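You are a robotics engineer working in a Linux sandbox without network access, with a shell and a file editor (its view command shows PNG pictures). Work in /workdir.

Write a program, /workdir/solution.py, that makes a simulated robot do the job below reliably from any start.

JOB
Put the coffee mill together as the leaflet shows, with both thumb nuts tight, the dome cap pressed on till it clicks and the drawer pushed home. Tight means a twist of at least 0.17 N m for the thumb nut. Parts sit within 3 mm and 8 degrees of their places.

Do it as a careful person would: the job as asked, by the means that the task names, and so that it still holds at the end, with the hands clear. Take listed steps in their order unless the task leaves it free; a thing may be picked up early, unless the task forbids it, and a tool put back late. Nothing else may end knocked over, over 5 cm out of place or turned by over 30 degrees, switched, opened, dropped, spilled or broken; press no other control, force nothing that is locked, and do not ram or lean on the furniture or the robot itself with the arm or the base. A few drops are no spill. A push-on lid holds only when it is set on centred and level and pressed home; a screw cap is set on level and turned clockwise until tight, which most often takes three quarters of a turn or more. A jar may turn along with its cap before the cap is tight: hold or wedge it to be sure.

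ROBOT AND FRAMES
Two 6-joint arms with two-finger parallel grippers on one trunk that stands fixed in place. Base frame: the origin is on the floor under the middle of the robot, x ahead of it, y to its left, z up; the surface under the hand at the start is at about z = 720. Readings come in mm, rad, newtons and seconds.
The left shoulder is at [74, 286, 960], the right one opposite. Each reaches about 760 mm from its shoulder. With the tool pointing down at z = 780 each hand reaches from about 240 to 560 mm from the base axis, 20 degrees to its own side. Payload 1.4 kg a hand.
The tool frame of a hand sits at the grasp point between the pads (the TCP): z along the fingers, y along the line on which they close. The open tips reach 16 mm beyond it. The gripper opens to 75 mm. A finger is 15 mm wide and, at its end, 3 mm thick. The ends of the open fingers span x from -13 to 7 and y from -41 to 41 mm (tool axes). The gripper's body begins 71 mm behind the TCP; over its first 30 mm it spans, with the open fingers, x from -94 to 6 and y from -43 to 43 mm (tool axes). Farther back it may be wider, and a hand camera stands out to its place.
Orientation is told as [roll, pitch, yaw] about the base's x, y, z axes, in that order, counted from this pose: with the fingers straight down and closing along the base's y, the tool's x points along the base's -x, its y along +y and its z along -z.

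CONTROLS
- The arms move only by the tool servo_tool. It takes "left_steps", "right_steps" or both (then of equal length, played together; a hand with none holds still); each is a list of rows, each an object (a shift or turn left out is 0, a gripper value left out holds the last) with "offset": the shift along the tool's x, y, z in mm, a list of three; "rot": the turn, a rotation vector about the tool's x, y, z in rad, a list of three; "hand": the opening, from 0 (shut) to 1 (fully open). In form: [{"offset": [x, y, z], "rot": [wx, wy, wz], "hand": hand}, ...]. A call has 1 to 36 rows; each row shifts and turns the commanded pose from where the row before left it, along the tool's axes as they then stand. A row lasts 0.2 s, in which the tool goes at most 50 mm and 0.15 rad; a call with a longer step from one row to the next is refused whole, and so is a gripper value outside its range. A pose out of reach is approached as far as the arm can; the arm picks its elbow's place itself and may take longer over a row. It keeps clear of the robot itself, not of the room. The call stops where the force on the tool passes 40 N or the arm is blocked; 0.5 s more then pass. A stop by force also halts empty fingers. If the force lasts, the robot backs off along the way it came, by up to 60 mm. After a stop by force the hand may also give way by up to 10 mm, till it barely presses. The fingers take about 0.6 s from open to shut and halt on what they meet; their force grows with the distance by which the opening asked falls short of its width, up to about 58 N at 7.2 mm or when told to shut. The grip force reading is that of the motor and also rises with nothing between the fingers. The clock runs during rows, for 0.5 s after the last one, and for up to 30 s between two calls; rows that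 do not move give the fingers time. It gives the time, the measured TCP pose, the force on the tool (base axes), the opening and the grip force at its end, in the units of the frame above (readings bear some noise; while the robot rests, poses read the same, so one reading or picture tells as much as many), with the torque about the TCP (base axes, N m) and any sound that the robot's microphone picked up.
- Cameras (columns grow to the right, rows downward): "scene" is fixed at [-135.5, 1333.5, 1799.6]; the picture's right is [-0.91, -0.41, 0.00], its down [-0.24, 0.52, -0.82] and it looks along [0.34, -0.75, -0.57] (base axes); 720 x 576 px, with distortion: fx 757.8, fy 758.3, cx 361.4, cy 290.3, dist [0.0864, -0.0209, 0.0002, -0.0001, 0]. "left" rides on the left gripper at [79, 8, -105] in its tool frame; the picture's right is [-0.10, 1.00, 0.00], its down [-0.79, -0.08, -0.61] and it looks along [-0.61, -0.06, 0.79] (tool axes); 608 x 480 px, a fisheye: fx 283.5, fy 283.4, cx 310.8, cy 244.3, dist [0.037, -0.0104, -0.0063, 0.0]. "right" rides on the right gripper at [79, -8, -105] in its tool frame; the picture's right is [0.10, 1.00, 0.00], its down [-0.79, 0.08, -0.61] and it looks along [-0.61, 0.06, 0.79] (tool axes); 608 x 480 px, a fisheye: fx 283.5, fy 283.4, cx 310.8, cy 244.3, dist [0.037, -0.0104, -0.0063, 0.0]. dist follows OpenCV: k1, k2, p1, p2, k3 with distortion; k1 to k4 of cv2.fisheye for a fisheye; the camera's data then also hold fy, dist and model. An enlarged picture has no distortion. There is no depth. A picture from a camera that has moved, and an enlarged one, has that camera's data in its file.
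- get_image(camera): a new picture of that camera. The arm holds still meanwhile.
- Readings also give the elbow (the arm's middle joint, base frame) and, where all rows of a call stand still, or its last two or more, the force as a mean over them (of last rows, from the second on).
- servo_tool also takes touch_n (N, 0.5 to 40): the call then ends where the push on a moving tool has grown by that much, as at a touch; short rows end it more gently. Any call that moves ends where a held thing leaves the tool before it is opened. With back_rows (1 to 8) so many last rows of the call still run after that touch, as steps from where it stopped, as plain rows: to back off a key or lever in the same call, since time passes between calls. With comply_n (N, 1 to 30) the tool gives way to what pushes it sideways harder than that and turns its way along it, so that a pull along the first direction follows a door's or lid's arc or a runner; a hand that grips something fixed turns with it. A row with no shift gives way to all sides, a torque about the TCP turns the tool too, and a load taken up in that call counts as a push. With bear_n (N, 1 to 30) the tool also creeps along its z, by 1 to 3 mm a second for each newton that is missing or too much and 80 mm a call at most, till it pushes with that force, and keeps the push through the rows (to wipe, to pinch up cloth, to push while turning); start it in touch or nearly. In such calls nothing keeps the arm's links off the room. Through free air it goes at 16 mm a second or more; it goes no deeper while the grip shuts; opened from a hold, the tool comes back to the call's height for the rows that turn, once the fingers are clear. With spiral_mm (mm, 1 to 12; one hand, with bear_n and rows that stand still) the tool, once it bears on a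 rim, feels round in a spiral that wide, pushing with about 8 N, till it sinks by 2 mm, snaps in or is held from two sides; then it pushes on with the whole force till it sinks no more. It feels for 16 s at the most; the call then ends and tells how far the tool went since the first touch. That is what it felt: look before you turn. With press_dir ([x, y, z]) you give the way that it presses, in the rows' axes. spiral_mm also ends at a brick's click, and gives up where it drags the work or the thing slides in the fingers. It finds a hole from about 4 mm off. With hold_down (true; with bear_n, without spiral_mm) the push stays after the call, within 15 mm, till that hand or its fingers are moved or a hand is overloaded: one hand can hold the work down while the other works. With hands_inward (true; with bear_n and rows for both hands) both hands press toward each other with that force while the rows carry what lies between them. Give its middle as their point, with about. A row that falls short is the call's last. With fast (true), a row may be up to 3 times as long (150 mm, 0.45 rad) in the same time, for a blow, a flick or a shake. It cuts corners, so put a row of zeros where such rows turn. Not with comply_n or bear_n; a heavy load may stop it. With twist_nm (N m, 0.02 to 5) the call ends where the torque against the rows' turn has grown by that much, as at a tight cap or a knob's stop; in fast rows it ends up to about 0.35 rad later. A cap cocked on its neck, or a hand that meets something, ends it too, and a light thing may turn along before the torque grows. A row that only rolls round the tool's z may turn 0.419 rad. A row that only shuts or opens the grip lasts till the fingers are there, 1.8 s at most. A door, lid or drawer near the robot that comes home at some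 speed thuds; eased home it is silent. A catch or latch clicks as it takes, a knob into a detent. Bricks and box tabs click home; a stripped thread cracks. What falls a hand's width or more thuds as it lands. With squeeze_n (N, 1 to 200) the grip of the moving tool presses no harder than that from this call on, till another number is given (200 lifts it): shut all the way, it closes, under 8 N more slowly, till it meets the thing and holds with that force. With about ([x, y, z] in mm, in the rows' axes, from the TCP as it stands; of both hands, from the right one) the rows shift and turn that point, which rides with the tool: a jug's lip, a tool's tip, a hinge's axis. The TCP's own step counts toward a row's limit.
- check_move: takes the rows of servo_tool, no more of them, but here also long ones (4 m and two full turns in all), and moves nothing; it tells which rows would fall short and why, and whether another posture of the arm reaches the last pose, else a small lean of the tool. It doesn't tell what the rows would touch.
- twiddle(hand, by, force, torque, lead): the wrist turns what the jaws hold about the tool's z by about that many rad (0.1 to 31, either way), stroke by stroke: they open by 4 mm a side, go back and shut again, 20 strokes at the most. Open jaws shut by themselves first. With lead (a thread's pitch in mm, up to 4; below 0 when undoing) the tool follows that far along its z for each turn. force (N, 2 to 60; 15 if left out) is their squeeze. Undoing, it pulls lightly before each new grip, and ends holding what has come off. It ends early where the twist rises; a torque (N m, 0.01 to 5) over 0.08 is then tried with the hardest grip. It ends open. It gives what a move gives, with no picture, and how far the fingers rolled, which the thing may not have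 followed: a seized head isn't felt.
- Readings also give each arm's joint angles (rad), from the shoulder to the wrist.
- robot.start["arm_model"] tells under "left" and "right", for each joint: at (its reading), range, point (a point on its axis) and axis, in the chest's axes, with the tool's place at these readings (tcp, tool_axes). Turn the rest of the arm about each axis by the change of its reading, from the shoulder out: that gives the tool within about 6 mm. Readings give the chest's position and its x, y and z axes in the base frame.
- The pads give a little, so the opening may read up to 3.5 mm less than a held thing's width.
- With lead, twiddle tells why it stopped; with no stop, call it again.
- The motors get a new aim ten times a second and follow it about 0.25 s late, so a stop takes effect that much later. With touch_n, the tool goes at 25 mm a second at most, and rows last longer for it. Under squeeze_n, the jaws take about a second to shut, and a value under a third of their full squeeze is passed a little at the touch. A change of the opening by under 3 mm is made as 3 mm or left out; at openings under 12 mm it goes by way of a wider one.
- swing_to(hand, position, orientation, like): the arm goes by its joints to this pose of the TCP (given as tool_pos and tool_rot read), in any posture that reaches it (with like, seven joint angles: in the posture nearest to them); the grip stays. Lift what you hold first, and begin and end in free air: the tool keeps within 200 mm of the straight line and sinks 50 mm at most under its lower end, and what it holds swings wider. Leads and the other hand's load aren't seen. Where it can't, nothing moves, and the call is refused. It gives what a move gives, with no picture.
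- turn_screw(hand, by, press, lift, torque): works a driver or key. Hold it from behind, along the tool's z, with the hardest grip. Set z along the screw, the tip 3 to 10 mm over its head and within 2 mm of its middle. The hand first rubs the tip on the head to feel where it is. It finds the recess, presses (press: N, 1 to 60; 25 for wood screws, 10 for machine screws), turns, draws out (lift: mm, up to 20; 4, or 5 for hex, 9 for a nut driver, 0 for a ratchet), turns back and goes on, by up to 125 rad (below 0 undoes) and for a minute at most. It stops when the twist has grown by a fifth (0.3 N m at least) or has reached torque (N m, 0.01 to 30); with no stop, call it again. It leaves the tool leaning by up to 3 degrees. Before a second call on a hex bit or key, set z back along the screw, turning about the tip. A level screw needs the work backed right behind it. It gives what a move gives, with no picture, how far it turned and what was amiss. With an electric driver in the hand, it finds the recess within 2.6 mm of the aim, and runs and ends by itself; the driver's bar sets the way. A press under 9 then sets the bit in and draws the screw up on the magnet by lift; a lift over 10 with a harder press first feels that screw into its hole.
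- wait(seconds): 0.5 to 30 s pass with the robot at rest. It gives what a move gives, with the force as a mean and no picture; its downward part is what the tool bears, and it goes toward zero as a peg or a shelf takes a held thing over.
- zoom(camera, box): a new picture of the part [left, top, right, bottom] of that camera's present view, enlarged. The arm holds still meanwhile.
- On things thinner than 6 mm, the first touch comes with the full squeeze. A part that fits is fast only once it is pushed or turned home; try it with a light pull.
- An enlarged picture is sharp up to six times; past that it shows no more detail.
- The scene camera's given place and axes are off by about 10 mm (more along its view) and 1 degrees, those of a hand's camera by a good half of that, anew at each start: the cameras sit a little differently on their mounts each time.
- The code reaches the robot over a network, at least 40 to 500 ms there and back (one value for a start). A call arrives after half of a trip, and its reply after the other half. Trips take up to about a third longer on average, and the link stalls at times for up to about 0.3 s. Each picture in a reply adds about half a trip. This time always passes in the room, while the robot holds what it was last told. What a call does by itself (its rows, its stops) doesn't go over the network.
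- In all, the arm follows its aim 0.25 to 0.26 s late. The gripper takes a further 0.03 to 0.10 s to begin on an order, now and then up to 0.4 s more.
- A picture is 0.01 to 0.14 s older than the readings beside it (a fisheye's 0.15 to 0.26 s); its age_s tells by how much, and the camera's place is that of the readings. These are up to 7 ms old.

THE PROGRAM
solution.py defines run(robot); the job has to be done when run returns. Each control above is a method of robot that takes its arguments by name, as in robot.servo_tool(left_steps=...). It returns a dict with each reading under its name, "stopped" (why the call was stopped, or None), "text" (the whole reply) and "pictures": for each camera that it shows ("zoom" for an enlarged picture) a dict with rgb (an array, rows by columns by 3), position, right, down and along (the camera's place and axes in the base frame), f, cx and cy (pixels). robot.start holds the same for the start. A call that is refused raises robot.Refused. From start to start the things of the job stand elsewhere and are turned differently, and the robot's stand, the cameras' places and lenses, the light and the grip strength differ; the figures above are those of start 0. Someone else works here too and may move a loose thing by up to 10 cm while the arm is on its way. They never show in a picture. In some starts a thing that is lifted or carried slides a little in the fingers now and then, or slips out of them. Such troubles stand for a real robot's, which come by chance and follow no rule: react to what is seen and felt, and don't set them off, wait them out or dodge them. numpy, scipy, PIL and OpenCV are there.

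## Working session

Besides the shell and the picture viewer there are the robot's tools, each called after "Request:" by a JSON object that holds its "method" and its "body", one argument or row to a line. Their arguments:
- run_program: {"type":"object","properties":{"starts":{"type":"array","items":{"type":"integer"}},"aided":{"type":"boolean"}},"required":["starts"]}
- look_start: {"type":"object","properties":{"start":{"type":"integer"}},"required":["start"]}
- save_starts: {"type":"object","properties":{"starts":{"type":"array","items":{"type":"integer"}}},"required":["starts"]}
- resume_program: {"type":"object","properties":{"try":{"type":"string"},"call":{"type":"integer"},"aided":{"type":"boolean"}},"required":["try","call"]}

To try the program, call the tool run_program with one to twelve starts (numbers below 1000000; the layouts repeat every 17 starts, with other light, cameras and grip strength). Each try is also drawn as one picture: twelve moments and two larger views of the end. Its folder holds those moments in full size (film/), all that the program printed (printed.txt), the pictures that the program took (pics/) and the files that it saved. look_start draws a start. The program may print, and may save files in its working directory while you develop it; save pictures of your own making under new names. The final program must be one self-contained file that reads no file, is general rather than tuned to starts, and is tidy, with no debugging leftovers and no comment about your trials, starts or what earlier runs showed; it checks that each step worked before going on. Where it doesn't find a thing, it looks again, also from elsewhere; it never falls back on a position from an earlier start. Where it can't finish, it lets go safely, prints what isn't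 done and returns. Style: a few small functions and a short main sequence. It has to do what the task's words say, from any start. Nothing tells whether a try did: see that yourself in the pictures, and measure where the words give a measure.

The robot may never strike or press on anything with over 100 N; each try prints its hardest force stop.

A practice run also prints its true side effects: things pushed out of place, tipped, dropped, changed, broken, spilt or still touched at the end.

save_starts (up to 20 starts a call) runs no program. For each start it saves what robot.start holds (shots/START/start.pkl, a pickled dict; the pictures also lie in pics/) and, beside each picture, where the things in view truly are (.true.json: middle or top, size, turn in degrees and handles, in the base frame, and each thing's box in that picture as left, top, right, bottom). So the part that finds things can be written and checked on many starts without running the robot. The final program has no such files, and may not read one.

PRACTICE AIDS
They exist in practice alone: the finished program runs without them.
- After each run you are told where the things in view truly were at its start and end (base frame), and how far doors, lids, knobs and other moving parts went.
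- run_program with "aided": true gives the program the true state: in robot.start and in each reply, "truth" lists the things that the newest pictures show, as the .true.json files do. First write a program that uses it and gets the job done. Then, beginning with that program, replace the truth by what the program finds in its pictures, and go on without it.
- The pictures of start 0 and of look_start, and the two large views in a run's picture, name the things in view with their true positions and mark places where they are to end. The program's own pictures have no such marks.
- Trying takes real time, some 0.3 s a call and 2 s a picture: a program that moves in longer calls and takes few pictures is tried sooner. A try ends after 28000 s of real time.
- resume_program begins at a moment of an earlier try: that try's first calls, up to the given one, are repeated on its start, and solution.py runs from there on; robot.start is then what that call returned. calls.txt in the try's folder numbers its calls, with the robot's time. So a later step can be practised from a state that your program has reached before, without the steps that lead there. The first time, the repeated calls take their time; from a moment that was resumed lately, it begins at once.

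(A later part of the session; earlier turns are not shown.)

```bash
cd /workdir && cat src/h_find.py src/i_hand.py
```

```text
# ---------------------------------------------------------------- finding the parts

SHARP, FOUND, SMALL = .24, .68, 20
AREA = (-350, 112, -520, 540)
LOOKOUTS = np.array([(-190, -230), (-20, -170), (-70, 230), (-170, 10), (-30, -320), (-80, 400)])
BOARD_SHAPE = Shape([box(*BOARD_EDGES, TABLE, BOARD)], 2)
HAND_SKIN = surface([*fingers(0), box(-101, 11, -60, 60, -110, -66)], 2.5)


def silhouette(view, points, grow):
    mask, u = np.zeros(view.size[::-1], np.uint8), view.project(points)
    mask[tuple(u[view.holds(u, 0)].astype(int).T[::-1])] = 1
    return cv2.dilate(mask, disc(grow)) > 0


def from_above(view, mask):
    """A mask of the picture, laid on the cells of the bench."""
    places = cell_places()
    u = view.project(np.dstack([places, ground(places) + 5])).astype(np.float32)
    return cv2.remap(mask.astype(np.uint8), u, None, cv2.INTER_NEAREST)


def sharp_edges(shop, arm, view):
    """The pixels on sharp edges other than those of hand, board and case. Blue and green heaps become obstacles."""
    hand = silhouette(view, apply(arm.pose(), HAND_SKIN), 12)
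    board, _ = refine([(view, BOARD_SHAPE, shop.covers(arm))], np.eye(4), NEAR / 2 + [2, 2, 0, 0, 0, 0])
    bench = silhouette(view, apply(board, BOARD_SHAPE.points), 3) | silhouette(view, apply(shop.mill.pose(), CASE_POINTS), 6)
    rim = length(np.moveaxis(np.indices(hand.shape), 0, -1) - view.centre[::-1]) > view.focus
    heap = cv2.morphologyEx((view.tones[..., 1:].max(2) - view.tones[..., 0] > .6).astype(np.uint8), cv2.MORPH_OPEN, disc(4))
    mound = np.minimum(60, CELL * cv2.distanceTransform(from_above(view, heap & ~hand), cv2.DIST_L2, 3))
    shop.heights = np.maximum(shop.heights, ground(cell_places()) + mound)
    slope = length(np.dstack([cv2.Sobel(view.tones, cv2.CV_32F, k, 1 - k) / 4 for k in (0, 1)]))
    return (slope > SHARP) & ~(hand | bench | rim | (cv2.dilate(heap, disc(9)) > 0))


def blobs(view, mask):
    """The centre and the radius of each patch of the mask that lies on the bench."""
    places = cell_places()
    count, labels = cv2.connectedComponents(cv2.morphologyEx(from_above(view, mask) * within(places, AREA), cv2.MORPH_CLOSE, disc(5)))
    patches = [places[labels == k].astype(np.float32) for k in range(1, count)]
    return [np.hstack(cv2.minEnclosingCircle(patch)) for patch in patches if len(patch) > 8]


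def resting_poses(part, rest, spot, eye):
    """The poses of the part, lying flat or leaning on the board's edge, in which its middle is seen in line with spot."""
    sides = np.abs(spot[[0, 0, 1, 1]] - BOARD_EDGES)
    axis, steepest = [-Y, Y, X, -X][sides.argmin()], min(.55, 13 / part.radius) * (sides.min() < part.radius + 10)
    turns = part.turns if abs(rest[2, 2]) > .9 else 1
    poses = []
    for slope in np.linspace(0, steepest, 1 + int(steepest / .2 + .5)):
        for yaw in np.arange(0, 2 * np.pi / turns, min(.53, 21 / part.radius, .27 if turns == 12 else 1)):
            T = pose(spot) @ spin(axis, slope) @ spin(Z, yaw) @ rest @ pose(-part.middle)
            height = apply(grounded(part, T), part.middle)[2] - spot[2]
            poses.append(grounded(part, pose((eye - spot) * height / (eye - spot)[2]) @ T))
    return poses


def match(view, part, guesses, sigma, covers):
    """How much of the view the part explains round the guesses, by its edges and its colour, and its pose."""
    T, score = fit(view, part.shape, guesses, sigma, covers, 4, 1200 * len(guesses) + 3000)
    i, P, _, _ = view.contour(part.shape, T, covers)
    if part.radius < SMALL and len(i):
        u = view.project(.75 * P + .25 * apply(T, part.middle)).astype(int)
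        warmth = np.median(view.tones[u[:, 1], u[:, 0]] @ [1, 0, -1]) - 1.1
        score -= .08 + .25 * np.clip(.2 + (warmth if part.name == 'collar' else -warmth), 0, 1)
    score -= .02 * (1 - T[2, 2]) ** 2
    log(f'|{part.name} {lean(T) * 57.3:.0f} {score:.2f}', end='')  # DEV
    return (score > FOUND) * (score - .5) * np.sqrt(part.shape.weights[i].sum() * part.shape.step), T


def recognise(shop, arm, view, spot, radius, parts):
    """For each kind among the parts, and each way it may lie, how well it explains a patch: (evidence, part, pose)."""
    results = []
    for part in {p.name: p for p in parts}.values():
        spread = 3 + .25 * radius + .4 * max(0, part.radius - radius)
        covers = [cover for cover in shop.covers(arm, part) if length(cover[1][:3, 3] - spot) > 12 or radius > 0]
        for rest in part.rests:
            evidence, T = match(view, part, resting_poses(part, rest, spot, view.place[:3, 3]), (spread, spread, 2.5, .1, .1, .13), covers)
            results.append((evidence, part, T))
    return sorted(results, key=lambda result: -result[0])


def overlook(shop, centre, swivel, height, tilt):
    """Brings the nearer hand to where its camera overlooks the bench round centre."""
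    arm = min(shop.arms, key=lambda a: length(centre - a.errors[6:8]))
    yaw = np.arctan2(*(centre - arm.errors[6:8])[::-1]) + swivel
    shop.travel(arm, drawn_in(arm, tool([*centre, height], yaw, tilt) @ pose(50 * X)), 0)
    return arm


def scan(shop, centre, swivel):
    """Looks down on the bench round centre and identifies the things that are new there, the largest first."""
    arm = overlook(shop, centre, swivel, 130, .1)
    view, tried = arm.look(), []
    sharp = sharp_edges(shop, arm, view)
    note_scan(shop, arm, view, sharp)  # DEV
    for _ in range(15):
        for part in shop.known():
            sharp &= ~silhouette(view, apply(part.pose, part.points), 6)
        new = [blob for blob in blobs(view, sharp) if length(blob[:2] - centre) < 240 and all(length(blob - old) > 6 for old in tried)]
        if not new:
            return
        *place, radius = max(new, key=lambda blob: blob[2])
        tried.append([*place, radius])
        spot = np.r_[place, ground(np.array(place)) + 5]
        parts = sorted((p for p in shop.parts if p.carrier is None and p.radius < 2 * radius + 40), key=lambda p: -p.evidence)
        close = arm.look(spot, radius + 40)
        better = [result for result in recognise(shop, arm, close, spot, radius, parts) if result[0] > result[1].evidence]
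        note_found(shop, arm, close, spot, radius, better[0] if better else (0, None, None))  # DEV
        if better:
            evidence, part, T = better[0]
            part.evidence, part.pose = evidence, T


def search_mill(shop, part, swivel):
    """Looks where the case stands, and for the part in its seat or on top of the mill."""
    arm = overlook(shop, shop.mill.pose()[:2, 3], swivel, 150, .3)
    arm.grip(OPEN)
    shop.see_mill(arm, wide=True)
    if part.local is None:
        view, covers, top = arm.look(shop.mill.pose()[:3, 3], 110), shop.covers(arm), shop.terrain().heights
        seated = pose(np.outer(np.linspace(0, 1.2, 8), shop.mill.pose()[:3, :3] @ part.way_out())) @ part.goal(shop, 0)
        spots = apply(shop.mill.pose(), np.array([(x, y, 0) for x in range(-50, 51, 25) for y in range(-50, 51, 25)]))
        lying = [pose(spot) @ spin(Z, RNG.uniform(0, 7)) @ rest @ pose(-part.middle) for spot in spots for rest in [*part.rests, *part.rests[1:]]]
        lying = [lifted(T, np.percentile(top[cells(apply(T, part.points))] - apply(T, part.points)[:, 2], 80)) for T in lying]
        evidence, T = max(match(view, part, seated, ABOUT, covers), match(view, part, lying, (12, 12, 5, .2, .2, .4), covers), key=lambda r: r[0])
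        if evidence > 0:
            part.evidence, part.pose = evidence, T


def find(shop, part):
    """Looks for the part where it was last seen and then all over the bench, from new places each time round."""
    for spread in (0, 1, 1):
        near = [] if part.last_seen is None else [part.last_seen[:2]]
        if near and length(near[0] - shop.mill.pose()[:2, 3]) < 130 or spread:
            search_mill(shop, part, spread * RNG.uniform(-.6, .6))
        for centre in [*near, *sorted(LOOKOUTS, key=lambda c: length(c - near[0]) if near else 0)]:
            if part.local is not None:
                return
            scan(shop, centre + spread * RNG.uniform(-50, 50, 2), spread * RNG.uniform(-.7, .7))


def see_to_pick(shop, arm, part):
    """Looks closely at a part before it is taken. Small parts are alike from afar, so it may prove to be another."""
    view, spot = arm.look(part.centre(), part.radius + 15), part.centre()
    if part.radius < SMALL and spot[2] < BOARD + 20:
        rivals = sorted((p for p in shop.parts if p.carrier is None and p.radius < SMALL), key=lambda p: p is part or -p.evidence)
        evidence, other, T = recognise(shop, arm, view, spot, 0, rivals)[0]
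        log()  # DEV
        if evidence > 0 and (other is not part or abs(lean(T) - lean(part.pose)) > .6):
            part.forget()
            other.evidence, other.pose = np.inf, T
            raise Trouble(f'what was taken for the {part.name} is a {other.name}, or lies otherwise')
    if not shop.see(arm, part, [ABOUT], view):
        raise Moved(part)


# ---------------------------------------------------------------- choosing grasps and places

Plan = namedtuple('Plan', 'cost arm grasp seat place')
NO_PLAN = Plan(np.inf, None, None, None, None)
LANE = (-205, -60, -58, 58)


def cheapest(plans):
    return min(plans, key=lambda plan: plan.cost, default=NO_PLAN)


def in_lane(shop, P):
    """Which points lie where the drawer has to pass."""
    return within(apply(inv(shop.mill.pose()), P), LANE)


def in_the_way(shop, part):
    """The loose parts that have to be put aside before this one can go in."""
    others = [(p, apply(p.pose, p.points)) for p in shop.known(part) if p.carrier is None]
    return [p for p, P in others if isinstance(part, Drawer) and (in_lane(shop, P) & (P[:, 2] > BOARD + 2)).any()]


def free_spots(shop, terrain, part, count):
    """Level, bare spots with room round them, spread over the part of the bench that the hands reach."""
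    places = cell_places()
    bare = (terrain.heights < ground(places) + 1) & ~in_lane(shop, np.dstack([places, terrain.heights]))
    level = cv2.morphologyEx(ground(places), cv2.MORPH_GRADIENT, disc(1)) == 0
    room, flat = (cv2.distanceTransform(m.astype(np.uint8), cv2.DIST_L2, 3) * CELL for m in (bare, level))
    reach = np.min([np.abs(length(places - arm.errors[6:8]) - 400) for arm in shop.arms], 0)
    merit = np.minimum(room - part.radius, 60) - .2 * reach - .3 * np.maximum(0, np.abs(places[..., 1]) - 250)
    merit -= .5 * np.maximum(0, -200 - places[..., 0])
    merit[(room < part.radius + 10) | (flat < part.radius + 5)] = -np.inf
    spots = []
    while len(spots) < count and np.isfinite(merit.max()):
        spots.append(places[np.unravel_index(merit.argmax(), CELLS)])
        merit[length(places - spots[-1]) < 90] = -np.inf
    return spots


class Planner:
    """Finds the easiest way to get a part into the mill, directly or by way of a place on the bench."""

    def __init__(self, shop, part):
        self.shop, self.part, self.terrain = shop, part, shop.terrain(part)
        self.seating = {arm: self.seating_costs(arm) for arm in shop.arms}

    def seating_costs(self, arm):
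        """For each grasp and each seat, the cost of putting the part in."""
        part = self.part
        costs = np.full((len(part.grasps), part.turns), np.inf)
        i = np.flatnonzero(np.isfinite(part.shut_out(np.eye(4))))
        starts, ends = (self.shop.mill.pose() @ places @ part.grasps[i, None] for places in part.way_in(part.seats))
        costs[i] = effort(arm, self.terrain, ends, part.widths[i, None] + LOOSE, starts)
        steepness = unit(apply(part.grasps, arm.camera()[:3, 3]) - part.grasps[:, :3, 3])[:, 2]
        costs += 25 * np.maximum(0, steepness - .8)[:, None]
        return costs + isinstance(part, Drawer) * 4 * (np.pi - lean(part.grasps[:, None])) ** 2

    def picking_costs(self, arm, place, costs):
        """The costs of the grasps, with that of picking the part up from the place added."""
        i = np.flatnonzero(np.isfinite(costs))
        T, costs = place @ self.part.grasps[i], costs + self.part.flaws
        costs[i] += effort(arm, self.terrain, T, self.part.widths[i] + SLACK, lifted(T, 25))
        return costs

    def direct(self, place):
        plans, shut_out = [], self.part.shut_out(place)
        for arm, seating in self.seating.items():
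            costs = self.picking_costs(arm, place, seating.min(1) + shut_out)
            k = costs.argmin()
            plans.append(Plan(costs[k], arm, k, self.part.seats[seating[k].argmin()], None))
        return cheapest(plans)

    def placing(self, arm, place, grasps, widths, costs):
        """The best of the grasps for setting the part down at the place, where it may sway the last bit by itself."""
        sways = np.array([0, -.15, .15, -.3, .3])
        T = (place @ grasps)[:, None] @ spin(Y, sways)
        total = costs[:, None] + 25 * sways ** 2 + effort(arm, self.terrain, T, widths[:, None] + LOOSE, lifted(T, 25))
        k, j = np.unravel_index(total.argmin(), total.shape)
        return Plan(total[k, j], arm, k, None, grounded(self.part, T[k, j] @ inv(grasps[k])))

    def places(self, rests):
        return [grounded(self.part, pose([*spot, 0]) @ spin(Z, yaw + RNG.uniform(0, .5)) @ rest @ pose(-self.part.middle))
                for spot in free_spots(self.shop, self.terrain, self.part, 6) for rest in rests for yaw in circle(10)]

    def detour(self):
        """A place on the bench from which the part is easier to get in, and the grasp that takes it there."""
        part, plans = self.part, []
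        upside_down = lean(part.pose) > 2.1
        places, shut_out = self.places(part.rests[1:2] if upside_down else part.rests[:1]), part.shut_out(part.pose)
        later = [lean(place) * 10 if upside_down else self.direct(place).cost for place in places]
        for arm in self.shop.arms:
            costs = self.picking_costs(arm, part.pose, shut_out)
            costs += np.where(lean(places[0] @ part.grasps) > 1.85, 0, np.inf)
            i = np.argsort(costs)[:min(150, np.isfinite(costs).sum())]
            for place, cost in zip(places, later):
                if len(i) and cost < cheapest(plans).cost:
                    plan = self.placing(arm, place, part.grasps[i], part.widths[i], costs[i] + cost)
                    plans.append(plan._replace(grasp=i[plan.grasp]))
        return cheapest(plans)

    def lay_down(self, arm):
        """The best place for the part as it lies in the hand, upright if that can be."""
        grasp, width = inv(self.part.local)[None], np.array([self.part.width])
        return cheapest(self.placing(arm, place, grasp, width, 10 * lean(place[None])) for place in self.places(self.part.rests))

    def best(self):
        direct = self.direct(self.part.pose)
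        return direct if direct.cost < 10 else cheapest([direct, self.detour()])


# ---------------------------------------------------------------- picking up and setting down

def pick(shop, part, plan):
    """Takes the part, steering the open hand by what its camera sees."""
    arm, grasp, width = plan.arm, part.grasps[plan.grasp], part.widths[plan.grasp]
    planned = part.pose
    shop.travel(arm, lifted(planned @ grasp, 32), width + SLACK + 4)
    see_to_pick(shop, arm, part)
    if length(diff(part.pose, planned)[:3]) > 14 or length(diff(part.pose, planned)[3:]) > .3:
        raise Trouble(f'the {part.name} lies otherwise than it seemed')
    arm.settle(lifted(part.pose @ grasp, 20), 2, height=6)
    for _ in range(3):
        arm.settle(part.pose @ grasp, 1.2)
        if not shop.see(arm, part):
            raise Moved(part)
        log('   off', diff(arm.pose(), part.pose @ grasp) * DEG)  # DEV
        if length(diff(arm.pose(), part.pose @ grasp)[:3]) < 2.2:
            break
    part.hand_to(arm)
    part.width = width
    arm.grip(0, FIRM)
    log('   gap', arm.gap())  # DEV
    arm.force = part.weight * Z
    above = lifted(arm.pose(), 30)
    arm.go(above, step=5)
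    arm.settle(above, 6)
    shop.see_held(arm)


def release(shop, arm, rise=28):
    """Lets the held part go where it is and rises clear of it."""
    part = shop.held(arm)
    arm.relax()
    part.hand_to(None)
    arm.grip(part.width + LOOSE)
    arm.settle(lifted(arm.pose(), rise), 5)
    return part


def set_down(shop, arm, place):
    """Lowers the held part over the place till it rests, and lets it go."""
    part = shop.held(arm)
    shop.travel(arm, lifted(place @ inv(part.local), 18))
    T, heights = lifted(place @ inv(part.local), 18), [np.inf, np.inf]
    while len(heights) < 20 and heights[-2] - arm.pose()[2, 3] > 3:
        heights.append(arm.pose()[2, 3])
        T = lifted(T, -6)
        arm.go(T, step=3)
    log('   set down', np.array(heights[2:]), diff(part.pose, place) * DEG)  # DEV
    release(shop, arm)
    part.pose = grounded(part, upright_or_resting(part, part.pose))
    if not shop.see(arm, part):
        raise Moved(part)


def upright_or_resting(part, T):
    """The pose into which the part sways when it is let go at T."""
    ups = part.rests[:, 2, :3] if part.turns == 1 else (part.rests[:, None] @ spin(Z, circle(part.turns)))[..., 2, :3].reshape(-1, 3)
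    up = T[:3, :3] @ ups[(ups @ T[2, :3]).argmax()]
    centre = apply(T, part.middle)
    return pose(centre, turn(np.cross(up, Z))) @ pose(-centre) @ T
```

```bash
cd /workdir && cat src/j_steps.py src/k_job.py src/z_dev.py
```

```text
# ---------------------------------------------------------------- putting parts in from above

def tool_for(shop, arm, height):
    """The tool pose that has the held part at that height over its seat."""
    part = shop.held(arm)
    return part.goal(shop, height) @ inv(part.local)


def line_up(shop, arm, target, within=.9):
    """Looks and corrects until the tool is at target(), a pose that depends on what is seen."""
    for k in range(4):
        shop.see_mill(arm)
        error = diff(arm.pose(), target())
        log('   line up', error * DEG)  # DEV
        if length(error[:2]) < within and abs(error[2]) < 3 and length(error[3:]) < .025 or k == 3:
            return
        arm.settle(target(), .7 * within, height=2.5)


def feel_round(shop, arm, width):
    """Presses lightly and rubs the part to and fro over the way in, along the arm, while it sweeps across."""
    part = shop.held(arm)
    T, centre = tool_for(shop, arm, part.miss(shop)[2]), part.pose[:3, 3]
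    along = unit((centre - arm.errors[6:9]) * [1, 1, 0])
    phase = circle(36)[1:]
    rub = np.sin(6 * phase) * (3 + .3 * width) * np.minimum(1, phase[::-1] / 1.2)
    shifts = np.outer(rub, along) + np.outer(np.sin(phase) * width, np.cross(Z, along))
    arm.force = (part.weight - 2) * Z
    arm.go(T)
    arm.go(*(pose(shift) @ turned(T, part.twist * np.sin(3 * a), centre) for shift, a in zip(shifts, phase)), T)
    arm.trim(LEVEL)


def descend(shop, arm, goal):
    """Lowers the held part toward the height goal over its seat, in small steps at first. Gives whether it got there."""
    part = shop.held(arm)
    arm.force = part.weight * Z
    aim = start = height = part.miss(shop)[2]
    while height > goal + (1 if goal <= part.entry else 3):
        if height - aim > 7:
            return False
        aim = max(aim - (4 if start - height < 12 else 9), min(aim - 3, goal))
        arm.go(tool_for(shop, arm, aim), step=2.5)
        log('   sink', part.miss(shop) * DEG, arm.read('wrist_force'))  # DEV
        if part.miss(shop)[2] < height - 1.5:
            arm.trim(LEVEL)
        height = part.miss(shop)[2]
    return True


def sink(shop, arm, goal):
    """Works the held part down to the height goal over its seat. Gives whether it got there."""
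    part, widths = shop.held(arm), [2, 3, 5, 7]
    while not descend(shop, arm, goal):
        if len(widths) < 4 or part.miss(shop)[2] < goal + 4:
            shop.see_mill(arm)
            shop.see_held(arm)
        log('   stuck', part.miss(shop) * DEG)  # DEV
        if part.miss(shop)[2] < goal + 2:
            break
        if not widths:
            return False
        feel_round(shop, arm, widths.pop(0))
        log('   felt', part.miss(shop) * DEG, arm.read('wrist_force'), 'bias', arm.bias[:3])  # DEV
    return True


def lower_in(shop, arm):
    """Brings the held part over its seat, lines it up and lowers it in."""
    part = shop.held(arm)
    shop.travel(arm, tool_for(shop, arm, part.halts[0] + 8))
    for _ in range(3):
        shop.see_mill(arm)
        shop.see_held(arm)
        arm.settle(tool_for(shop, arm, part.halts[0]), 1, height=2.5)
        for height, goal in zip(part.halts, [*part.halts[1:], part.entry]):
            if height < 80:
                line_up(shop, arm, lambda: tool_for(shop, arm, height))
            if not sink(shop, arm, goal):
                break
        else:
            return
        arm.force = part.weight * Z
        arm.go(lifted(arm.pose(), 12), tool_for(shop, arm, part.halts[0] + 12), step=5)
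    raise Trouble(f'the {part.name} does not go in')


def press_on(shop, arm):
    """Presses the held cap straight down, harder and harder, till it clicks."""
    cap = shop.held(arm)
    checkpoint(shop, 'cap_on')  # DEV
    for force in range(5, 41, 5):
        arm.force = -force * Z
        stopped = arm.play([tool_for(shop, arm, cap.miss(shop)[2])] * 3)
        log('   press', force, cap.miss(shop) * DEG, arm.read('wrist_force'))  # DEV
        if stopped or 'click' in arm.reply['text']:
            break


# ---------------------------------------------------------------- the drawer

def slide_in(shop, arm):
    """Enters the drawer corner first, straightens it and slides it in as far as the fingers allow."""
    part = shop.held(arm)

    def target(x, y, z, yaw):
        swing = pose(92 * X) @ spin(Z, yaw) @ spin(Y, np.interp(x, [-80, -65], [.04, .01])) @ pose(-92 * X)
        return shop.mill.pose() @ pose([x, y, z]) @ part.seat @ swing @ inv(part.local)

    shop.travel(arm, target(-116, 0, 25, 0))
    shop.see_mill(arm)
    shop.see_held(arm)
    arm.settle(target(-120, 3, 7, .11), 1.5)
    arm.go(target(-104, 3, 7, .11))
    line_up(shop, arm, lambda: target(-104, 3, 5, .11), 1.2)
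    arm.bias[2] = 0
    for x, y, yaw in (-104, 3, .11), (-96, 3, .11), (-90, 3, .11), (-90, -3, .11), (-82, -2, .055), (-74, -1, 0), (-66, 0, 0), (-58, 0, 0), (-50, 0, 0):
        T = target(x, y, -5, yaw)
        for k in range(3):
            arm.go(T, step=4)
            if length(diff(T, arm.pose())[:2]) < 1.5:
                break
            arm.trim(LEVEL)
        log('   slide', x, k, part.miss(shop) * DEG, arm.read('wrist_force'))  # DEV
        if length(diff(T, arm.pose())[:2]) > 6:
            break
    shop.see_mill(arm)
    if not part.is_in(shop):
        arm.relax()
        arm.go(pose([-25, 0, 0]) @ arm.pose(), target(-120, 0, 10, 0), step=5)
        raise Trouble('the drawer does not go in')


def push_home(shop, drawer):
    """Pushes on the drawer's knob with the side of a shut finger, in short steps."""
    def pusher(arm, out):
        knob = np.array([out - 26.3, 0, 22.8])
        return (shop.mill.pose() @ drawer.seat @ pose(knob) @ spin(Y, -.25) @ tool((0, 0, 0), -arm.sign * np.pi / 2, .3)
                @ pose([5, -5.1 * arm.sign, -2]))

    if drawer.miss(shop)[0] > -1.2:
        return
    start, terrain = drawer.miss(shop)[0] - 22, shop.terrain(drawer)
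    arm = min(shop.arms, key=lambda a: effort(a, terrain, pusher(a, start)[None], 0, pusher(a, 0)[None])[0])
    shop.travel(arm, pusher(arm, start), 0)
    out, stalls = np.inf, 0
    while stalls < 5:
        shop.see_mill(arm)
        if not shop.see(arm, drawer):
            raise Moved(drawer)
        sagging = drawer.miss(shop)[0] < min(out + 1, -25)
        stalls, out = stalls + (drawer.miss(shop)[0] < out + 1), drawer.miss(shop)[0]
        log('   drawer out', drawer.miss(shop) * DEG, arm.read('wrist_force'))  # DEV
        if out > -1.2:
            break
        if sagging:
            arm.bias = np.zeros(6)
            arm.settle(lifted(pusher(arm, out - 6), -7), 2)
            arm.go(lifted(pusher(arm, out + 6), -7), step=4)
        arm.settle(lifted(pusher(arm, min(out + 20, 3.5)), 2 * sagging), 2, 4)
        finger = (inv(shop.mill.pose()) @ (arm.pose() - pusher(arm, 0)))[0, 3]
        drawer.pose = pose(shop.mill.pose()[:3, 0] * np.clip(finger - out, 0, -out)) @ drawer.pose
    arm.bias = np.zeros(6)
    arm.go(pusher(arm, out - 22))
    if out < -2.5:
        raise Trouble('the drawer sticks')


# ---------------------------------------------------------------- the nuts

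NUT_OPEN, NUT_HELD = 38, 20.5


def widest_stroke(shop, nut):
    """The arm, the grasp and the range of headings that turn the nut farthest in one stroke."""
    terrain, headings, strokes = shop.terrain(nut), np.radians(np.arange(-180, 181, 5)), []
    for arm in shop.arms:
        for tilt in np.radians(np.arange(0, 61, 6)):
            grasp = tool((0, 0, 9), 0., tilt) @ pose(-np.array(pad_spots(tilt, 10)[2]))
            T = shop.mill.pose() @ pose(nut.seat[:3, 3] + 2 * Z) @ spin(Z, headings) @ grasp
            free = (effort(arm, terrain, T, NUT_OPEN, T) < 8) & (arm.room(T)[:, 2] > .25)
            for run in np.split(np.arange(len(free)), np.flatnonzero(np.diff(free)) + 1):
                if free[run[0]]:
                    strokes.append((min(len(run), 30) - 3 * tilt, arm, grasp, headings[run[0]], headings[run[-1]]))
    return max(strokes, key=lambda stroke: stroke[0])[1:]


def tighten(shop, nut):
    arm, grasp, low, high = widest_stroke(shop, nut)
    log('stroke', arm.side, 'tilt', 180 - lean(grasp) * 57.3, low * 57.3, high * 57.3)  # DEV
    headings = np.linspace(high, low, 2 + int((high - low) / .13))

    def at(angles):
        return pose(nut.pose[:3, 3], shop.mill.pose()[:3, :3]) @ spin(Z, angles) @ grasp

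    def look():
        shop.see_mill(arm)
        if not shop.see(arm, nut):
            raise Moved(nut)
        log('   h', nut.miss(shop) * DEG)

    shop.travel(arm, lifted(at(high), 22), NUT_OPEN)
    look()
    tight = 0
    for k in range(70):
        if k % 6 == 0 or missed:
            if k and missed:
                arm.bias = arm.bias * LEVEL
                arm.settle(lifted(at(high), 15), 1.5, height=4)
            else:
                arm.settle(at(high), 1.5, 3)
            look()
            arm.settle(at(high), 1.2, 3)
        else:
            arm.settle(at(high), 2.2, 2, height=2.5)
        before = diff(arm.pose(), at(high))[:3]
        arm.force = -1.5 * Z
        stopped = arm.play(at(np.r_[high, headings]), NUT_HELD)
        twist, missed = arm.read('wrist_torque')[2], arm.gap() < NUT_HELD + .8
        log(k, before, 'gap', arm.gap(), 'off', diff(arm.pose(), at(low)) * DEG, 'M', twist, 'F', arm.read('wrist_force'), 'grip', arm.read('finger_force'))
        tight += twist > .2 and nut.miss(shop)[2] < 2.5
        if tight >= 2:
            break
        arm.force = 0 * Z
        if arm.lost:
            arm.grip(NUT_OPEN)
            arm.settle(lifted(arm.pose(), 20), 5)
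            arm.resync()
            missed = True
        else:
            arm.play(at(headings[::-1]), NUT_OPEN)
            arm.trim(.5 * EVERY)
            if not missed:
                nut.pose = lifted(nut.pose, -min(max(0, nut.miss(shop)[2]), 1.1 * (high - low) / 2 / np.pi))
    arm.relax()
    arm.grip(NUT_OPEN)
    checkpoint(shop, f'snug{DEV["calls"]}')
    for squeeze in (40, FIRM):
        arm.go(*at(headings[::-1][:len(headings) // 2 + 2]), step=20)
        mid = headings[::-1][len(headings) // 2 + 1]
        arm.settle(at(mid), 1.5, 3)
        arm.grip(0, squeeze)
        log('   final', squeeze, arm.gap(), arm.read('finger_force'), arm.read('wrist_torque')[2])
        for a in np.arange(1, 7) * .035:
            arm.go(at(mid - a))
            log('     ', a * 57.3, diff(arm.pose(), at(mid)) * DEG, arm.read('wrist_torque')[2])
            if arm.read('wrist_torque')[2] > (.35 if squeeze == 40 else .55):
                break
        arm.relax()
        arm.grip(NUT_OPEN)
    arm.settle(lifted(arm.pose(), 30), 5)
    look()


# ---------------------------------------------------------------- the job

SIGHTS = [((-200, 200, 190), -.3, .2), ((-150, 130, 120), -1., 0.), ((-170, 20, 100), .3, .1),
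          ((-60, 200, 130), -1.2, .3), ((-30, 20, 70), -.5, .7)]
TRIES = 9


def calibrate(shop, arm):
    """Learns how the camera sits on the hand and, from several views of the bench, how the arm errs."""
    camera_known = False
    for k, (place, yaw, tilt) in enumerate(3 * SIGHTS):
        place = np.multiply(place, [1, arm.sign, 1]) + (k >= len(SIGHTS)) * RNG.uniform([-40, -40, 0], 40)
        shop.travel(arm, drawn_in(arm, tool(place, yaw * arm.sign, tilt)))
        camera_known = camera_known or arm.calibrate_camera()
        if camera_known and arm.find_bench() and len(arm.sightings) == len(SIGHTS):
            log(arm.side, k, arm.lens[:3, 3], arm.errors[:6] * 57, arm.errors[6:9], arm.errors[9:] * 57)  # DEV
            return
    raise Trouble('the case is nowhere to be seen')


def prepare(shop):
    for arm in shop.arms:
        calibrate(shop, arm)
    checkpoint(shop, 'cal')  # DEV
    for k, centre in enumerate(LOOKOUTS):
        if k < 3 or len(shop.known()) < len(shop.parts):
            scan(shop, centre, 0)
    checkpoint(shop, 'found')  # DEV


def empty_hand(shop, arm):
    """Sets down what the hand still holds, or notes that it is gone."""
    part = shop.held(arm)
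    if arm.force.any() or arm.applied[:3].any():
        arm.relax()
    if part is not None and arm.gap() < 1.5:
        part.forget()
    elif part is not None:
        arm.force = part.weight * Z
        if length(part.miss(shop)[:3]) < 115:
            arm.settle(pose(shop.mill.pose()[:3, :3] @ part.way_out()) @ arm.pose(), 6)
        slid = [lifted(arm.pose() @ spin(Y, a) @ part.local, -d) for d in np.arange(0, part.radius, 10) for a in (0, -.3, .3, -.6, .6)]
        T, score = fit(arm.look(part.centre(), 2 * part.radius), part.shape, slid, ABOUT, shop.covers(arm, part), 6, 800 * len(slid))
        log('   slid', score, diff(T, part.pose) * DEG)  # DEV
        part.pose = T if score > SEEN else lifted(part.pose, -part.radius / 2)
        plan = Planner(shop, part).lay_down(arm)
        set_down(shop, arm, plan.place if np.isfinite(plan.cost) else grounded(part, part.pose))
    elif arm.gap() > 1.5 and arm.read('finger_force') > 5:
        arm.grip(arm.gap() + SLACK)


def move(shop, part, plan):
    """Carries the part into the mill, or to the place on the bench that the plan names."""
    if not np.isfinite(plan.cost):
        raise Moved(part)
    G = part.grasps[plan.grasp]  # DEV
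    log('PLAN', part.name, plan.arm.side, 'cost', plan.cost, 'G', G[:3, 3], 'tilt', 180 - lean(G) * 57.3, 'w', part.widths[plan.grasp], 'place', None if plan.place is None else plan.place[:3, 3])  # DEV
    pick(shop, part, plan)
    if plan.place is not None:
        return set_down(shop, plan.arm, plan.place)
    part.seat = plan.seat
    checkpoint(shop, f'{part.name}_held')  # DEV
    part.put_in(shop, plan.arm)
    release(shop, plan.arm, 45 if isinstance(part, Drawer) else 28)
    shop.see_mill(plan.arm)
    if not shop.see(plan.arm, part):
        raise Moved(part)
    log('  miss', part.miss(shop) * DEG)  # DEV
    checkpoint(shop, f'{part.name}_in')  # DEV


def advance(shop, part):
    """Takes the next step that the part needs. Gives whether it is done."""
    for arm in shop.arms:
        empty_hand(shop, arm)
    if shop.mill.lost:
        search_mill(shop, part, RNG.uniform(-.6, .6))
    if part.local is None:
        find(shop, part)
    elif part.is_in(shop):
        part.finish(shop)
        return True
    elif blockers := in_the_way(shop, part):
        move(shop, blockers[0], Planner(shop, blockers[0]).detour())
    else:
        move(shop, part, Planner(shop, part).best())
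    return False


def mount(shop, part):
    for _ in range(TRIES):
        try:
            if advance(shop, part):
                part.hand_to(shop.mill)
                checkpoint(shop, f'{shop.parts.index(part)}{part.name}')  # DEV
                return True
        except Trouble as trouble:
            print(f'Trying again: {trouble}.')
            if isinstance(trouble, Moved):
                trouble.part.forget()
    return False


def run(robot):
    shop = Workshop(robot)
    prepare(shop)
    for part in shop.parts:
        if part.carrier is not shop.mill and not mount(shop, part):
            break
    for arm in shop.arms:
        empty_hand(shop, arm)
        shop.park(arm)
    missing = [part.name for part in shop.parts if part.carrier is not shop.mill]
    print(f'Not done: {", ".join(missing)}.' if missing else 'The coffee mill is put together.')


# ================================================================ DEV ONLY
import pickle, time, os, builtins
np.set_printoptions(precision=1, suppress=True, linewidth=170)
DEG = np.array([1, 1, 1, 57.3, 57.3, 57.3])
DEV = dict(calls=0, n=0, truth={}, pics=0)
_logf = open('log.txt', 'w')
def log(*a, **k):
    builtins.print(*[round(float(x), 2) if isinstance(x, (float, np.floating)) else x for x in a], **k, file=_logf, flush=True)
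_call = Arm.call
def call(self, name, **k):
    r = _call(self, name, **k); DEV['calls'] += 1; DEV['t'] = r.get('t', DEV.get('t')); DEV['pics'] += name in ('get_image', 'zoom')
    for t in r.get('truth', []):
        if 'yaw' in t: DEV['truth'].setdefault(t['name'], []).append(t)
    if name not in ('get_image', 'zoom') and (r['stopped'] or 'heard' in r['text']):
        txt = ' | '.join(l for l in r['text'].split('\n') if l and not l.startswith(('left_', 'right_', 'chest', 't:', 'truth', 'stops so')) and 'joints allow' not in l and 'allow a turn' not in l)
        log(f"   #{DEV['calls']} {self.side} {name} F{self.read('wrist_force')} M{np.round(self.read('wrist_torque'),2).tolist()} gap {self.gap()} :: {txt[:200]}")
    return r
Arm.call = call
def draw(view, items, others=()):
    im = np.ascontiguousarray(view.rgb.copy())
    for shape, T in items:
        for u in view.contour(shape, T, others)[2]:
            cv2.circle(im, tuple(np.round(u * 16).astype(int)), 14, (0, 255, 0), -1, cv2.LINE_AA, 4)
    return im
def slim(view):
    return dict(png=cv2.imencode('.png', view.rgb)[1], place=view.place, f=view.focus, cx=view.centre[0], cy=view.centre[1], dist=view.fisheye, model='fisheye' if view.fisheye is not None else None)
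def note(view, shape, T, others, tag, score, before, shop=None):
    DEV['n'] += 1; n = DEV['n']
    cv2.imwrite(f"d{n:03d}_{tag}.jpg", draw(view, [(shape, T)], others)[..., ::-1])
    if DEV.get('keep', True) and (tag != 'mill' or score < .65):
        pickle.dump(dict(tag=tag, view=slim(view), T=T, before=before, others=[([g.astype(np.float32) for g in s.solids], P) for s, P in others if length(P[:3, 3] - T[:3, 3]) < 170]), open(f"o{n:03d}_{tag}.pkl", 'wb'))
    if shop is None: log(f' d{n} {tag} {score:.2f}', diff(T, before) * DEG)
    else:
        C = inv(shop.mill.pose()) @ T
        log(f' d{n} {tag} {score:.2f} at', C[:3, 3], f'lean {lean(T)*57.3:.0f} yaw {heading(C)*57.3:.0f} moved', diff(T, before) * DEG)
def checkpoint(shop, name):
    car = lambda c: None if c is None else 'mill' if c is shop.mill else shop.arms.index(c)
    d = dict(mill={k: v for k, v in shop.mill.__dict__.items() if k != 'shape'}, shop={k: v for k, v in shop.__dict__.items() if k not in ('arms', 'parts', 'mill')},
             arms=[{k: ({a: b for a, b in v.items() if a != 'pictures'} if k == 'reply' else v) for k, v in a.__dict__.items() if k not in ('robot', 'fisheye')} for a in shop.arms],
             parts=[dict(local=p.local, seat=p.seat, evidence=p.evidence, last_seen=p.last_seen, width=p.width, carrier=car(p.carrier)) for p in shop.parts], lens=[slim(a.fisheye) for a in shop.arms])
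    pickle.dump((d, DEV['calls']), open(f'cp_{name}.pkl', 'wb')); log('CHECKPOINT', name, DEV['calls'], 'pics', DEV['pics'], 't', DEV.get('t'), 'cpu', time.process_time())
def restore(robot, path):
    d, DEV['calls'] = pickle.load(open(path, 'rb'))
    class Fake: start = pickle.load(open('/workdir/shots/0/start.pkl', 'rb'))
    shop = Workshop(Fake); shop.__dict__.update(d['shop']); shop.mill.__dict__.update(d['mill'])
    for a, v, l in zip(shop.arms, d['arms'], d['lens']):
        a.__dict__.update(v); a.robot = robot; a.fisheye = View(dict(l, rgb=cv2.imdecode(l['png'], 1)), l['place'])
        if robot: old = a.raw(); a.reply.update(robot.start); log('restore', a.side, diff(a.raw(), old) * DEG)
    for p, v in zip(shop.parts, d['parts']):
        p.__dict__.update(v); c = v['carrier']; p.carrier = None if c is None else shop.mill if c == 'mill' else shop.arms[c]
    return shop
_run, _make, RESUME = run, prepare, None
def print(*a): log('PRINT', *a); builtins.print(*a)
def prepare(shop):
    if RESUME: shop.__dict__.update(restore(shop.arms[0].robot, RESUME).__dict__)
    else: _make(shop)
def run(robot):
    import traceback; t0 = time.time()
    try: (main if 'main' in globals() else _run)(robot)
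    except Exception: log(traceback.format_exc()[-900:]); print('CRASH', traceback.format_exc().strip().split('\n')[-1])
    pickle.dump(DEV['truth'], open('truth.pkl', 'wb'))
    log('END wall', time.time() - t0, 'calls', DEV['calls'], 'pics', DEV['pics'], 't', DEV.get('t'), 'cpu', time.process_time())
def note_scan(shop, arm, view, m):
    DEV['n'] += 1; n = DEV['n']; im = view.rgb.copy(); im[m] = (255, 0, 255)
    for *c, r in blobs(view, m):
        u = view.project(np.c_[np.array(c) + r * np.c_[np.cos(circle(24)), np.sin(circle(24))], np.full(24, -75)]); cv2.polylines(im, [u.astype(np.int32)], True, (0, 255, 0))
    cv2.imwrite(f'd{n:03d}_scan.jpg', im[..., ::-1]); log(f' d{n} scan', arm.side, arm.pose()[:3, 3], 't', DEV.get('t'), 'cpu', time.process_time())
    pickle.dump(dict(view=slim(view), hand=arm.pose()), open(f's{n:03d}_scan.pkl', 'wb'))
def note_found(shop, arm, view, spot, radius, best):
    DEV['n'] += 1; n = DEV['n']; ev, part, T = best; err = ''
    cv2.imwrite(f'd{n:03d}_spot.jpg', draw(view, [(part.shape, T)] if part else [], shop.covers(arm, part))[..., ::-1])
    pickle.dump(dict(view=slim(view), hand=arm.pose(), spot=spot, radius=radius, known=[(k, p.pose) for k, p in enumerate(shop.parts) if p.local is not None and p is not part], found=part and part.name, T=T), open(f's{n:03d}_spot.pkl', 'wb'))
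    tr = DEV['truth']
    if part and 'coffee mill case' in tr:
        case = np.array([*tr['coffee mill case'][0]['centre'][:2], 805.]); c = apply(T, part.middle)
        t = min(((np.array(t['centre']) - case, t['tilt'], nm) for nm, l in tr.items() for t in l[-8:] if nm.split()[-1] == part.name), key=lambda e: length(e[0] - c), default=None)
        if t: err = f'ERR {length(t[0] - c):.0f} lean {lean(T) * 57.3:.0f} true {t[1]:.0f}'
    log(f'\n d{n} spot', spot[:2], f'r {radius:.0f} ->', part and part.name, err, 'cpu', time.process_time())
```

```bash
cd /workdir && cat /tmp/m.py; ls runs | tail -20; for d in runs/030_*; do echo == $d; grep -v '^|' $d/log.txt | tail -25 | cut -c1-220; done 2>/dev/null | head -120
```

```text
def txt(arm):
    return ' | '.join(l for l in arm.reply['text'].split('\n') if l and not l.startswith(('left_', 'right_', 'chest', 't:', 'truth', 'stops so')) and 'allow a turn' not in l)[:160]
def main(robot):
    shop = Workshop(robot); R, L = shop.arms
    calibrate(shop, L)
    def state(tag):
        q = joints(pose(-L.foot) @ L.raw()); qa = joints(pose(-L.foot) @ L.aim); d = diff(L.aim, L.raw())
        log(tag, 'at', L.pose()[:3, 3], 'F', L.read('wrist_force'), 'dq', np.round(qa - q, 3).tolist(), 'lag', length(d[:3]), length(d[3:]), txt(L))
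    yaw = np.arctan2(*(-L.errors[6:8])[::-1])
    T = tool((0, 40, 0), yaw, .62) @ pose(-16 * Z)
    def rows_to(forces):
        q = L.joints(T)
        aims = [L.aim, *(pose(L.foot) @ forward(q + lead(q, -f * Z) - L.errors[:6]) for f in forces)]
        aims = np.concatenate([[L.aim], *(between(A, B, 48, .145) for A, B in zip(aims, aims[1:]))])
        steps = [diff(step, np.eye(4)) for step in inv(aims[:-1]) @ aims[1:]]
        stopped = L.servo([{'offset': d[:3].tolist(), 'rot': d[3:].tolist()} for d in steps])
        if not stopped: L.aim = aims[-1]
        return stopped
    for mode in 'pulse', 'one', 'long':
        shop.steer(L, lifted(T, 20), 0); L.settle(lifted(T, 5), 1.5); L.bias[:] = 0; L.go(lifted(T, -3))
        if mode == 'pulse':
            for f in 15, 20, 25, 30, 35:
                up = list(np.arange(5, f + .1, 2.5)); stopped = rows_to(up + [f] * 2 + up[::-2] + [3]); state(f'pulse {f} {len(up)}')
                if stopped: break
        else:
            for f in np.arange(5, 41, 1.25 if mode == 'long' else 2.5):
                if f < 11 and f % 5: continue
                stopped = rows_to([f] * (1 if mode == 'one' else 8)); state(f'{mode} {f}')
                if stopped: break
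        if not stopped: rows_to([0])
        L.reset(); L.go(lifted(L.pose(), 25)); L.reset(); L.resync()
027_start0
027_start10
027_start11
027_start15
027_start2
027_start3
027_start4
027_start8
028_start0
028_start14
028_start2
028_start3
028_start5
028_start6
028_start7
028_start8
029_start2
029_start5
030_start2
030_start5
== runs/030_start2
pulse 15 5 at [-6.7 43.2 19. ] F [-3.4  1.3  4.8] dq [-0.0, 0.03, 0.014, 0.03, 0.005, -0.002] lag 27.19 0.07 
pulse 20 7 at [-7.  41.8 19.5] F [ 3.1 -1.2  3.7] dq [0.003, 0.029, 0.019, 0.024, 0.004, -0.003] lag 27.8 0.07 
pulse 25 9 at [-6.5 43.5 19.4] F [-2.3  1.   4.2] dq [-0.003, 0.03, 0.015, 0.028, 0.01, -0.0] lag 27.54 0.07 
   #23 left servo_tool F[-1.4  0.5 -0.2] M[0.0, -0.05, 0.0] gap 0.0 :: stopped in row 15 (left hand): the arm was blocked (hand on something outside); the commanded pose is now the measured one
pulse 30 11 at [-3.3 41.1 20.8] F [-1.4  0.5 -0.2] dq [0.0, 0.0, 0.0, 0.0, 0.0, 0.0] lag 0.0 0.0 stopped in row 15 (left hand): the arm was blocked (hand on something outside); the commanded pose is now the measured one
one 5.0 at [-6.8 44.7 18.8] F [-4.8  1.6  5. ] dq [-0.002, 0.042, 0.024, 0.044, 0.004, 0.002] lag 40.58 0.11 
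one 10.0 at [-7.6 45.2 17.6] F [ 0.2  0.4 12.2] dq [-0.001, 0.072, 0.043, 0.096, 0.002, 0.001] lag 73.48 0.21 
one 12.5 at [-8.  45.6 17.1] F [ 0.2 -1.4 14.5] dq [-0.003, 0.087, 0.052, 0.121, 0.007, 0.002] lag 89.58 0.26 
one 15.0 at [-9.  46.3 15.9] F [-4.   1.5 15.8] dq [-0.004, 0.102, 0.061, 0.143, 0.01, 0.003] lag 104.54 0.31 
one 17.5 at [-9.5 46.4 15.4] F [-1.2  1.  19.1] dq [-0.002, 0.115, 0.077, 0.16, 0.005, 0.002] lag 120.24 0.35 
one 20.0 at [-10.5  46.4  14.7] F [-2.2  0.5 20.4] dq [-0.001, 0.13, 0.086, 0.185, 0.006, 0.003] lag 135.32 0.4 
   #37 left servo_tool F[ 2.7 -0.9  0. ] M[-0.02, -0.08, 0.01] gap 0.0 :: stopped in row 1 (left hand): the arm was blocked (hand on something outside); the commanded pose is now the measured one
one 22.5 at [-0.7 41.7 22.7] F [ 2.7 -0.9  0. ] dq [0.0, 0.0, 0.0, 0.0, 0.0, 0.0] lag 0.0 0.0 stopped in row 1 (left hand): the arm was blocked (hand on something outside); the commanded pose is now the measured one
long 5.0 at [-6.4 44.1 18.8] F [-2.5  1.4  6.9] dq [-0.001, 0.042, 0.023, 0.049, 0.002, 0.0] lag 40.96 0.11 
long 10.0 at [-7.8 43.8 17.8] F [-1.4  0.7  9.7] dq [0.001, 0.071, 0.045, 0.094, 0.003, 0.001] lag 73.84 0.21 
long 11.25 at [-7.9 44.6 17.5] F [ 0.   0.  12.7] dq [-0.0, 0.08, 0.048, 0.109, 0.005, 0.002] lag 81.87 0.24 
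long 12.5 at [-8.2 44.4 16.9] F [-0.5  1.5 14.1] dq [0.0, 0.086, 0.055, 0.119, 0.004, -0.002] lag 89.66 0.26 
long 13.75 at [-8.7 44.5 16.5] F [-0.9  1.2 14.6] dq [0.001, 0.092, 0.062, 0.127, 0.004, -0.002] lag 97.39 0.28 
long 15.0 at [-9.1 45.5 16.1] F [-1.5 -0.3 16.7] dq [-0.001, 0.103, 0.059, 0.147, 0.005, -0.001] lag 104.85 0.31 
long 16.25 at [-9.7 44.9 15.7] F [-2.   2.  16.6] dq [0.001, 0.109, 0.066, 0.156, 0.003, -0.002] lag 112.6 0.33 
long 17.5 at [-9.9 44.9 15.4] F [-0.6  1.6 19.5] dq [0.001, 0.116, 0.073, 0.167, 0.005, -0.002] lag 120.44 0.36 
long 18.75 at [-11.6  45.6  13.7] F [ 0.4  0.2 19.9] dq [0.001, 0.126, 0.068, 0.186, 0.006, -0.002] lag 126.06 0.38 
   #53 left servo_tool F[0.9 0.4 0. ] M[-0.04, -0.05, 0.0] gap 0.0 :: stopped in row 8 (left hand): the arm was blocked (hand on something outside); the commanded pose is now the measured one
long 20.0 at [-1.5 41.4 22.4] F [0.9 0.4 0. ] dq [0.0, 0.0, 0.0, 0.0, 0.0, 0.0] lag 0.0 0.0 stopped in row 8 (left hand): the arm was blocked (hand on something outside); the commanded pose is now the measured one
END wall 160.61 calls 55 pics 7 t 91.3 cpu 3.52
== runs/030_start5
left 4 [  82.2    6.  -108.6] [-0.   0.6  0.2 -1.8  1.7  2. ] [-532.9  364.2  160.9] [-0.1 -0.4 -0. ]
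pulse 15 5 at [-6.9 43.2 19. ] F [ 6.5 -4.4  4.8] dq [0.001, 0.027, 0.025, 0.022, 0.004, -0.001] lag 30.69 0.07 
pulse 20 7 at [-6.8 44.5 18. ] F [-6.6  4.8  1.4] dq [-0.001, 0.034, 0.006, 0.037, 0.005, -0.002] lag 29.54 0.08 
   #22 left servo_tool F[-3.6  1.5 -0.8] M[-0.02, -0.05, 0.02] gap 0.0 :: stopped in row 12 (left hand): the arm was blocked (hand on something outside); the commanded pose is now the measured one
pulse 25 9 at [-4.9 41.9 20.2] F [-3.6  1.5 -0.8] dq [0.0, 0.0, 0.0, 0.0, 0.0, 0.0] lag 0.0 0.0 stopped in row 12 (left hand): the arm was blocked (hand on something outside); the commanded pose is now the measured one
one 5.0 at [-6.4 45.3 18. ] F [-1.8  0.1  7. ] dq [-0.002, 0.049, 0.013, 0.059, 0.005, 0.001] lag 45.77 0.12 
one 10.0 at [-7.7 44.8 16.9] F [ 4.6 -2.3 10.9] dq [0.001, 0.086, 0.034, 0.11, 0.002, -0.001] lag 84.32 0.23 
one 12.5 at [-9.2 44.7 15.1] F [ 0.2  0.2 14.1] dq [0.002, 0.096, 0.06, 0.119, 0.002, 0.0] lag 101.76 0.27 
one 15.0 at [-9.4 45.2 14.7] F [ 2.7 -0.1 17. ] dq [0.001, 0.118, 0.061, 0.151, 0.005, -0.001] lag 120.41 0.33 
   #34 left servo_tool F[ 2.1 -0.9 -0.7] M[-0.05, -0.09, 0.03] gap 0.0 :: stopped in row 1 (left hand): the arm was blocked (hand on something outside); the commanded pose is now the measured one
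one 17.5 at [-1.7 39.9 22.3] F [ 2.1 -0.9 -0.7] dq [0.0, 0.0, 0.0, 0.0, 0.0, 0.0] lag 0.0 0.0 stopped in row 1 (left hand): the arm was blocked (hand on something outside); the commanded pose is now the measured one
long 5.0 at [-6.6 45.  17.7] F [0.4 0.4 5.4] dq [-0.001, 0.05, 0.012, 0.06, 0.003, -0.001] lag 45.51 0.12 
long 10.0 at [-7.3 45.1 16.3] F [-0.3  0.2 11.6] dq [-0.001, 0.08, 0.045, 0.101, 0.005, 0.001] lag 83.94 0.23 
long 11.25 at [-7.5 45.2 15.8] F [-2.1  0.9 11.9] dq [-0.0, 0.08, 0.069, 0.098, 0.005, 0.001] lag 93.25 0.25 
long 12.5 at [-8.5 45.  15.3] F [-1.1  1.6 14.4] dq [0.001, 0.102, 0.047, 0.132, 0.004, 0.001] lag 102.11 0.28 
long 13.75 at [-8.7 45.8 14.6] F [-1.4  1.7 14.7] dq [-0.0, 0.104, 0.066, 0.131, 0.005, 0.001] lag 110.93 0.3 
   #46 left servo_tool F[ 0.9 -1.   0.3] M[-0.06, -0.07, 0.03] gap 0.0 :: stopped in row 8 (left hand): the arm was blocked (hand on something outside); the commanded pose is now the measured one
long 15.0 at [-0.3 40.2 22.9] F [ 0.9 -1.   0.3] dq [0.0, 0.0, 0.0, 0.0, 0.0, 0.0] lag 0.0 0.0 stopped in row 8 (left hand): the arm was blocked (hand on something outside); the commanded pose is now the measured one
END wall 122.29 calls 48 pics 7 t 83.5 cpu 3.44
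```

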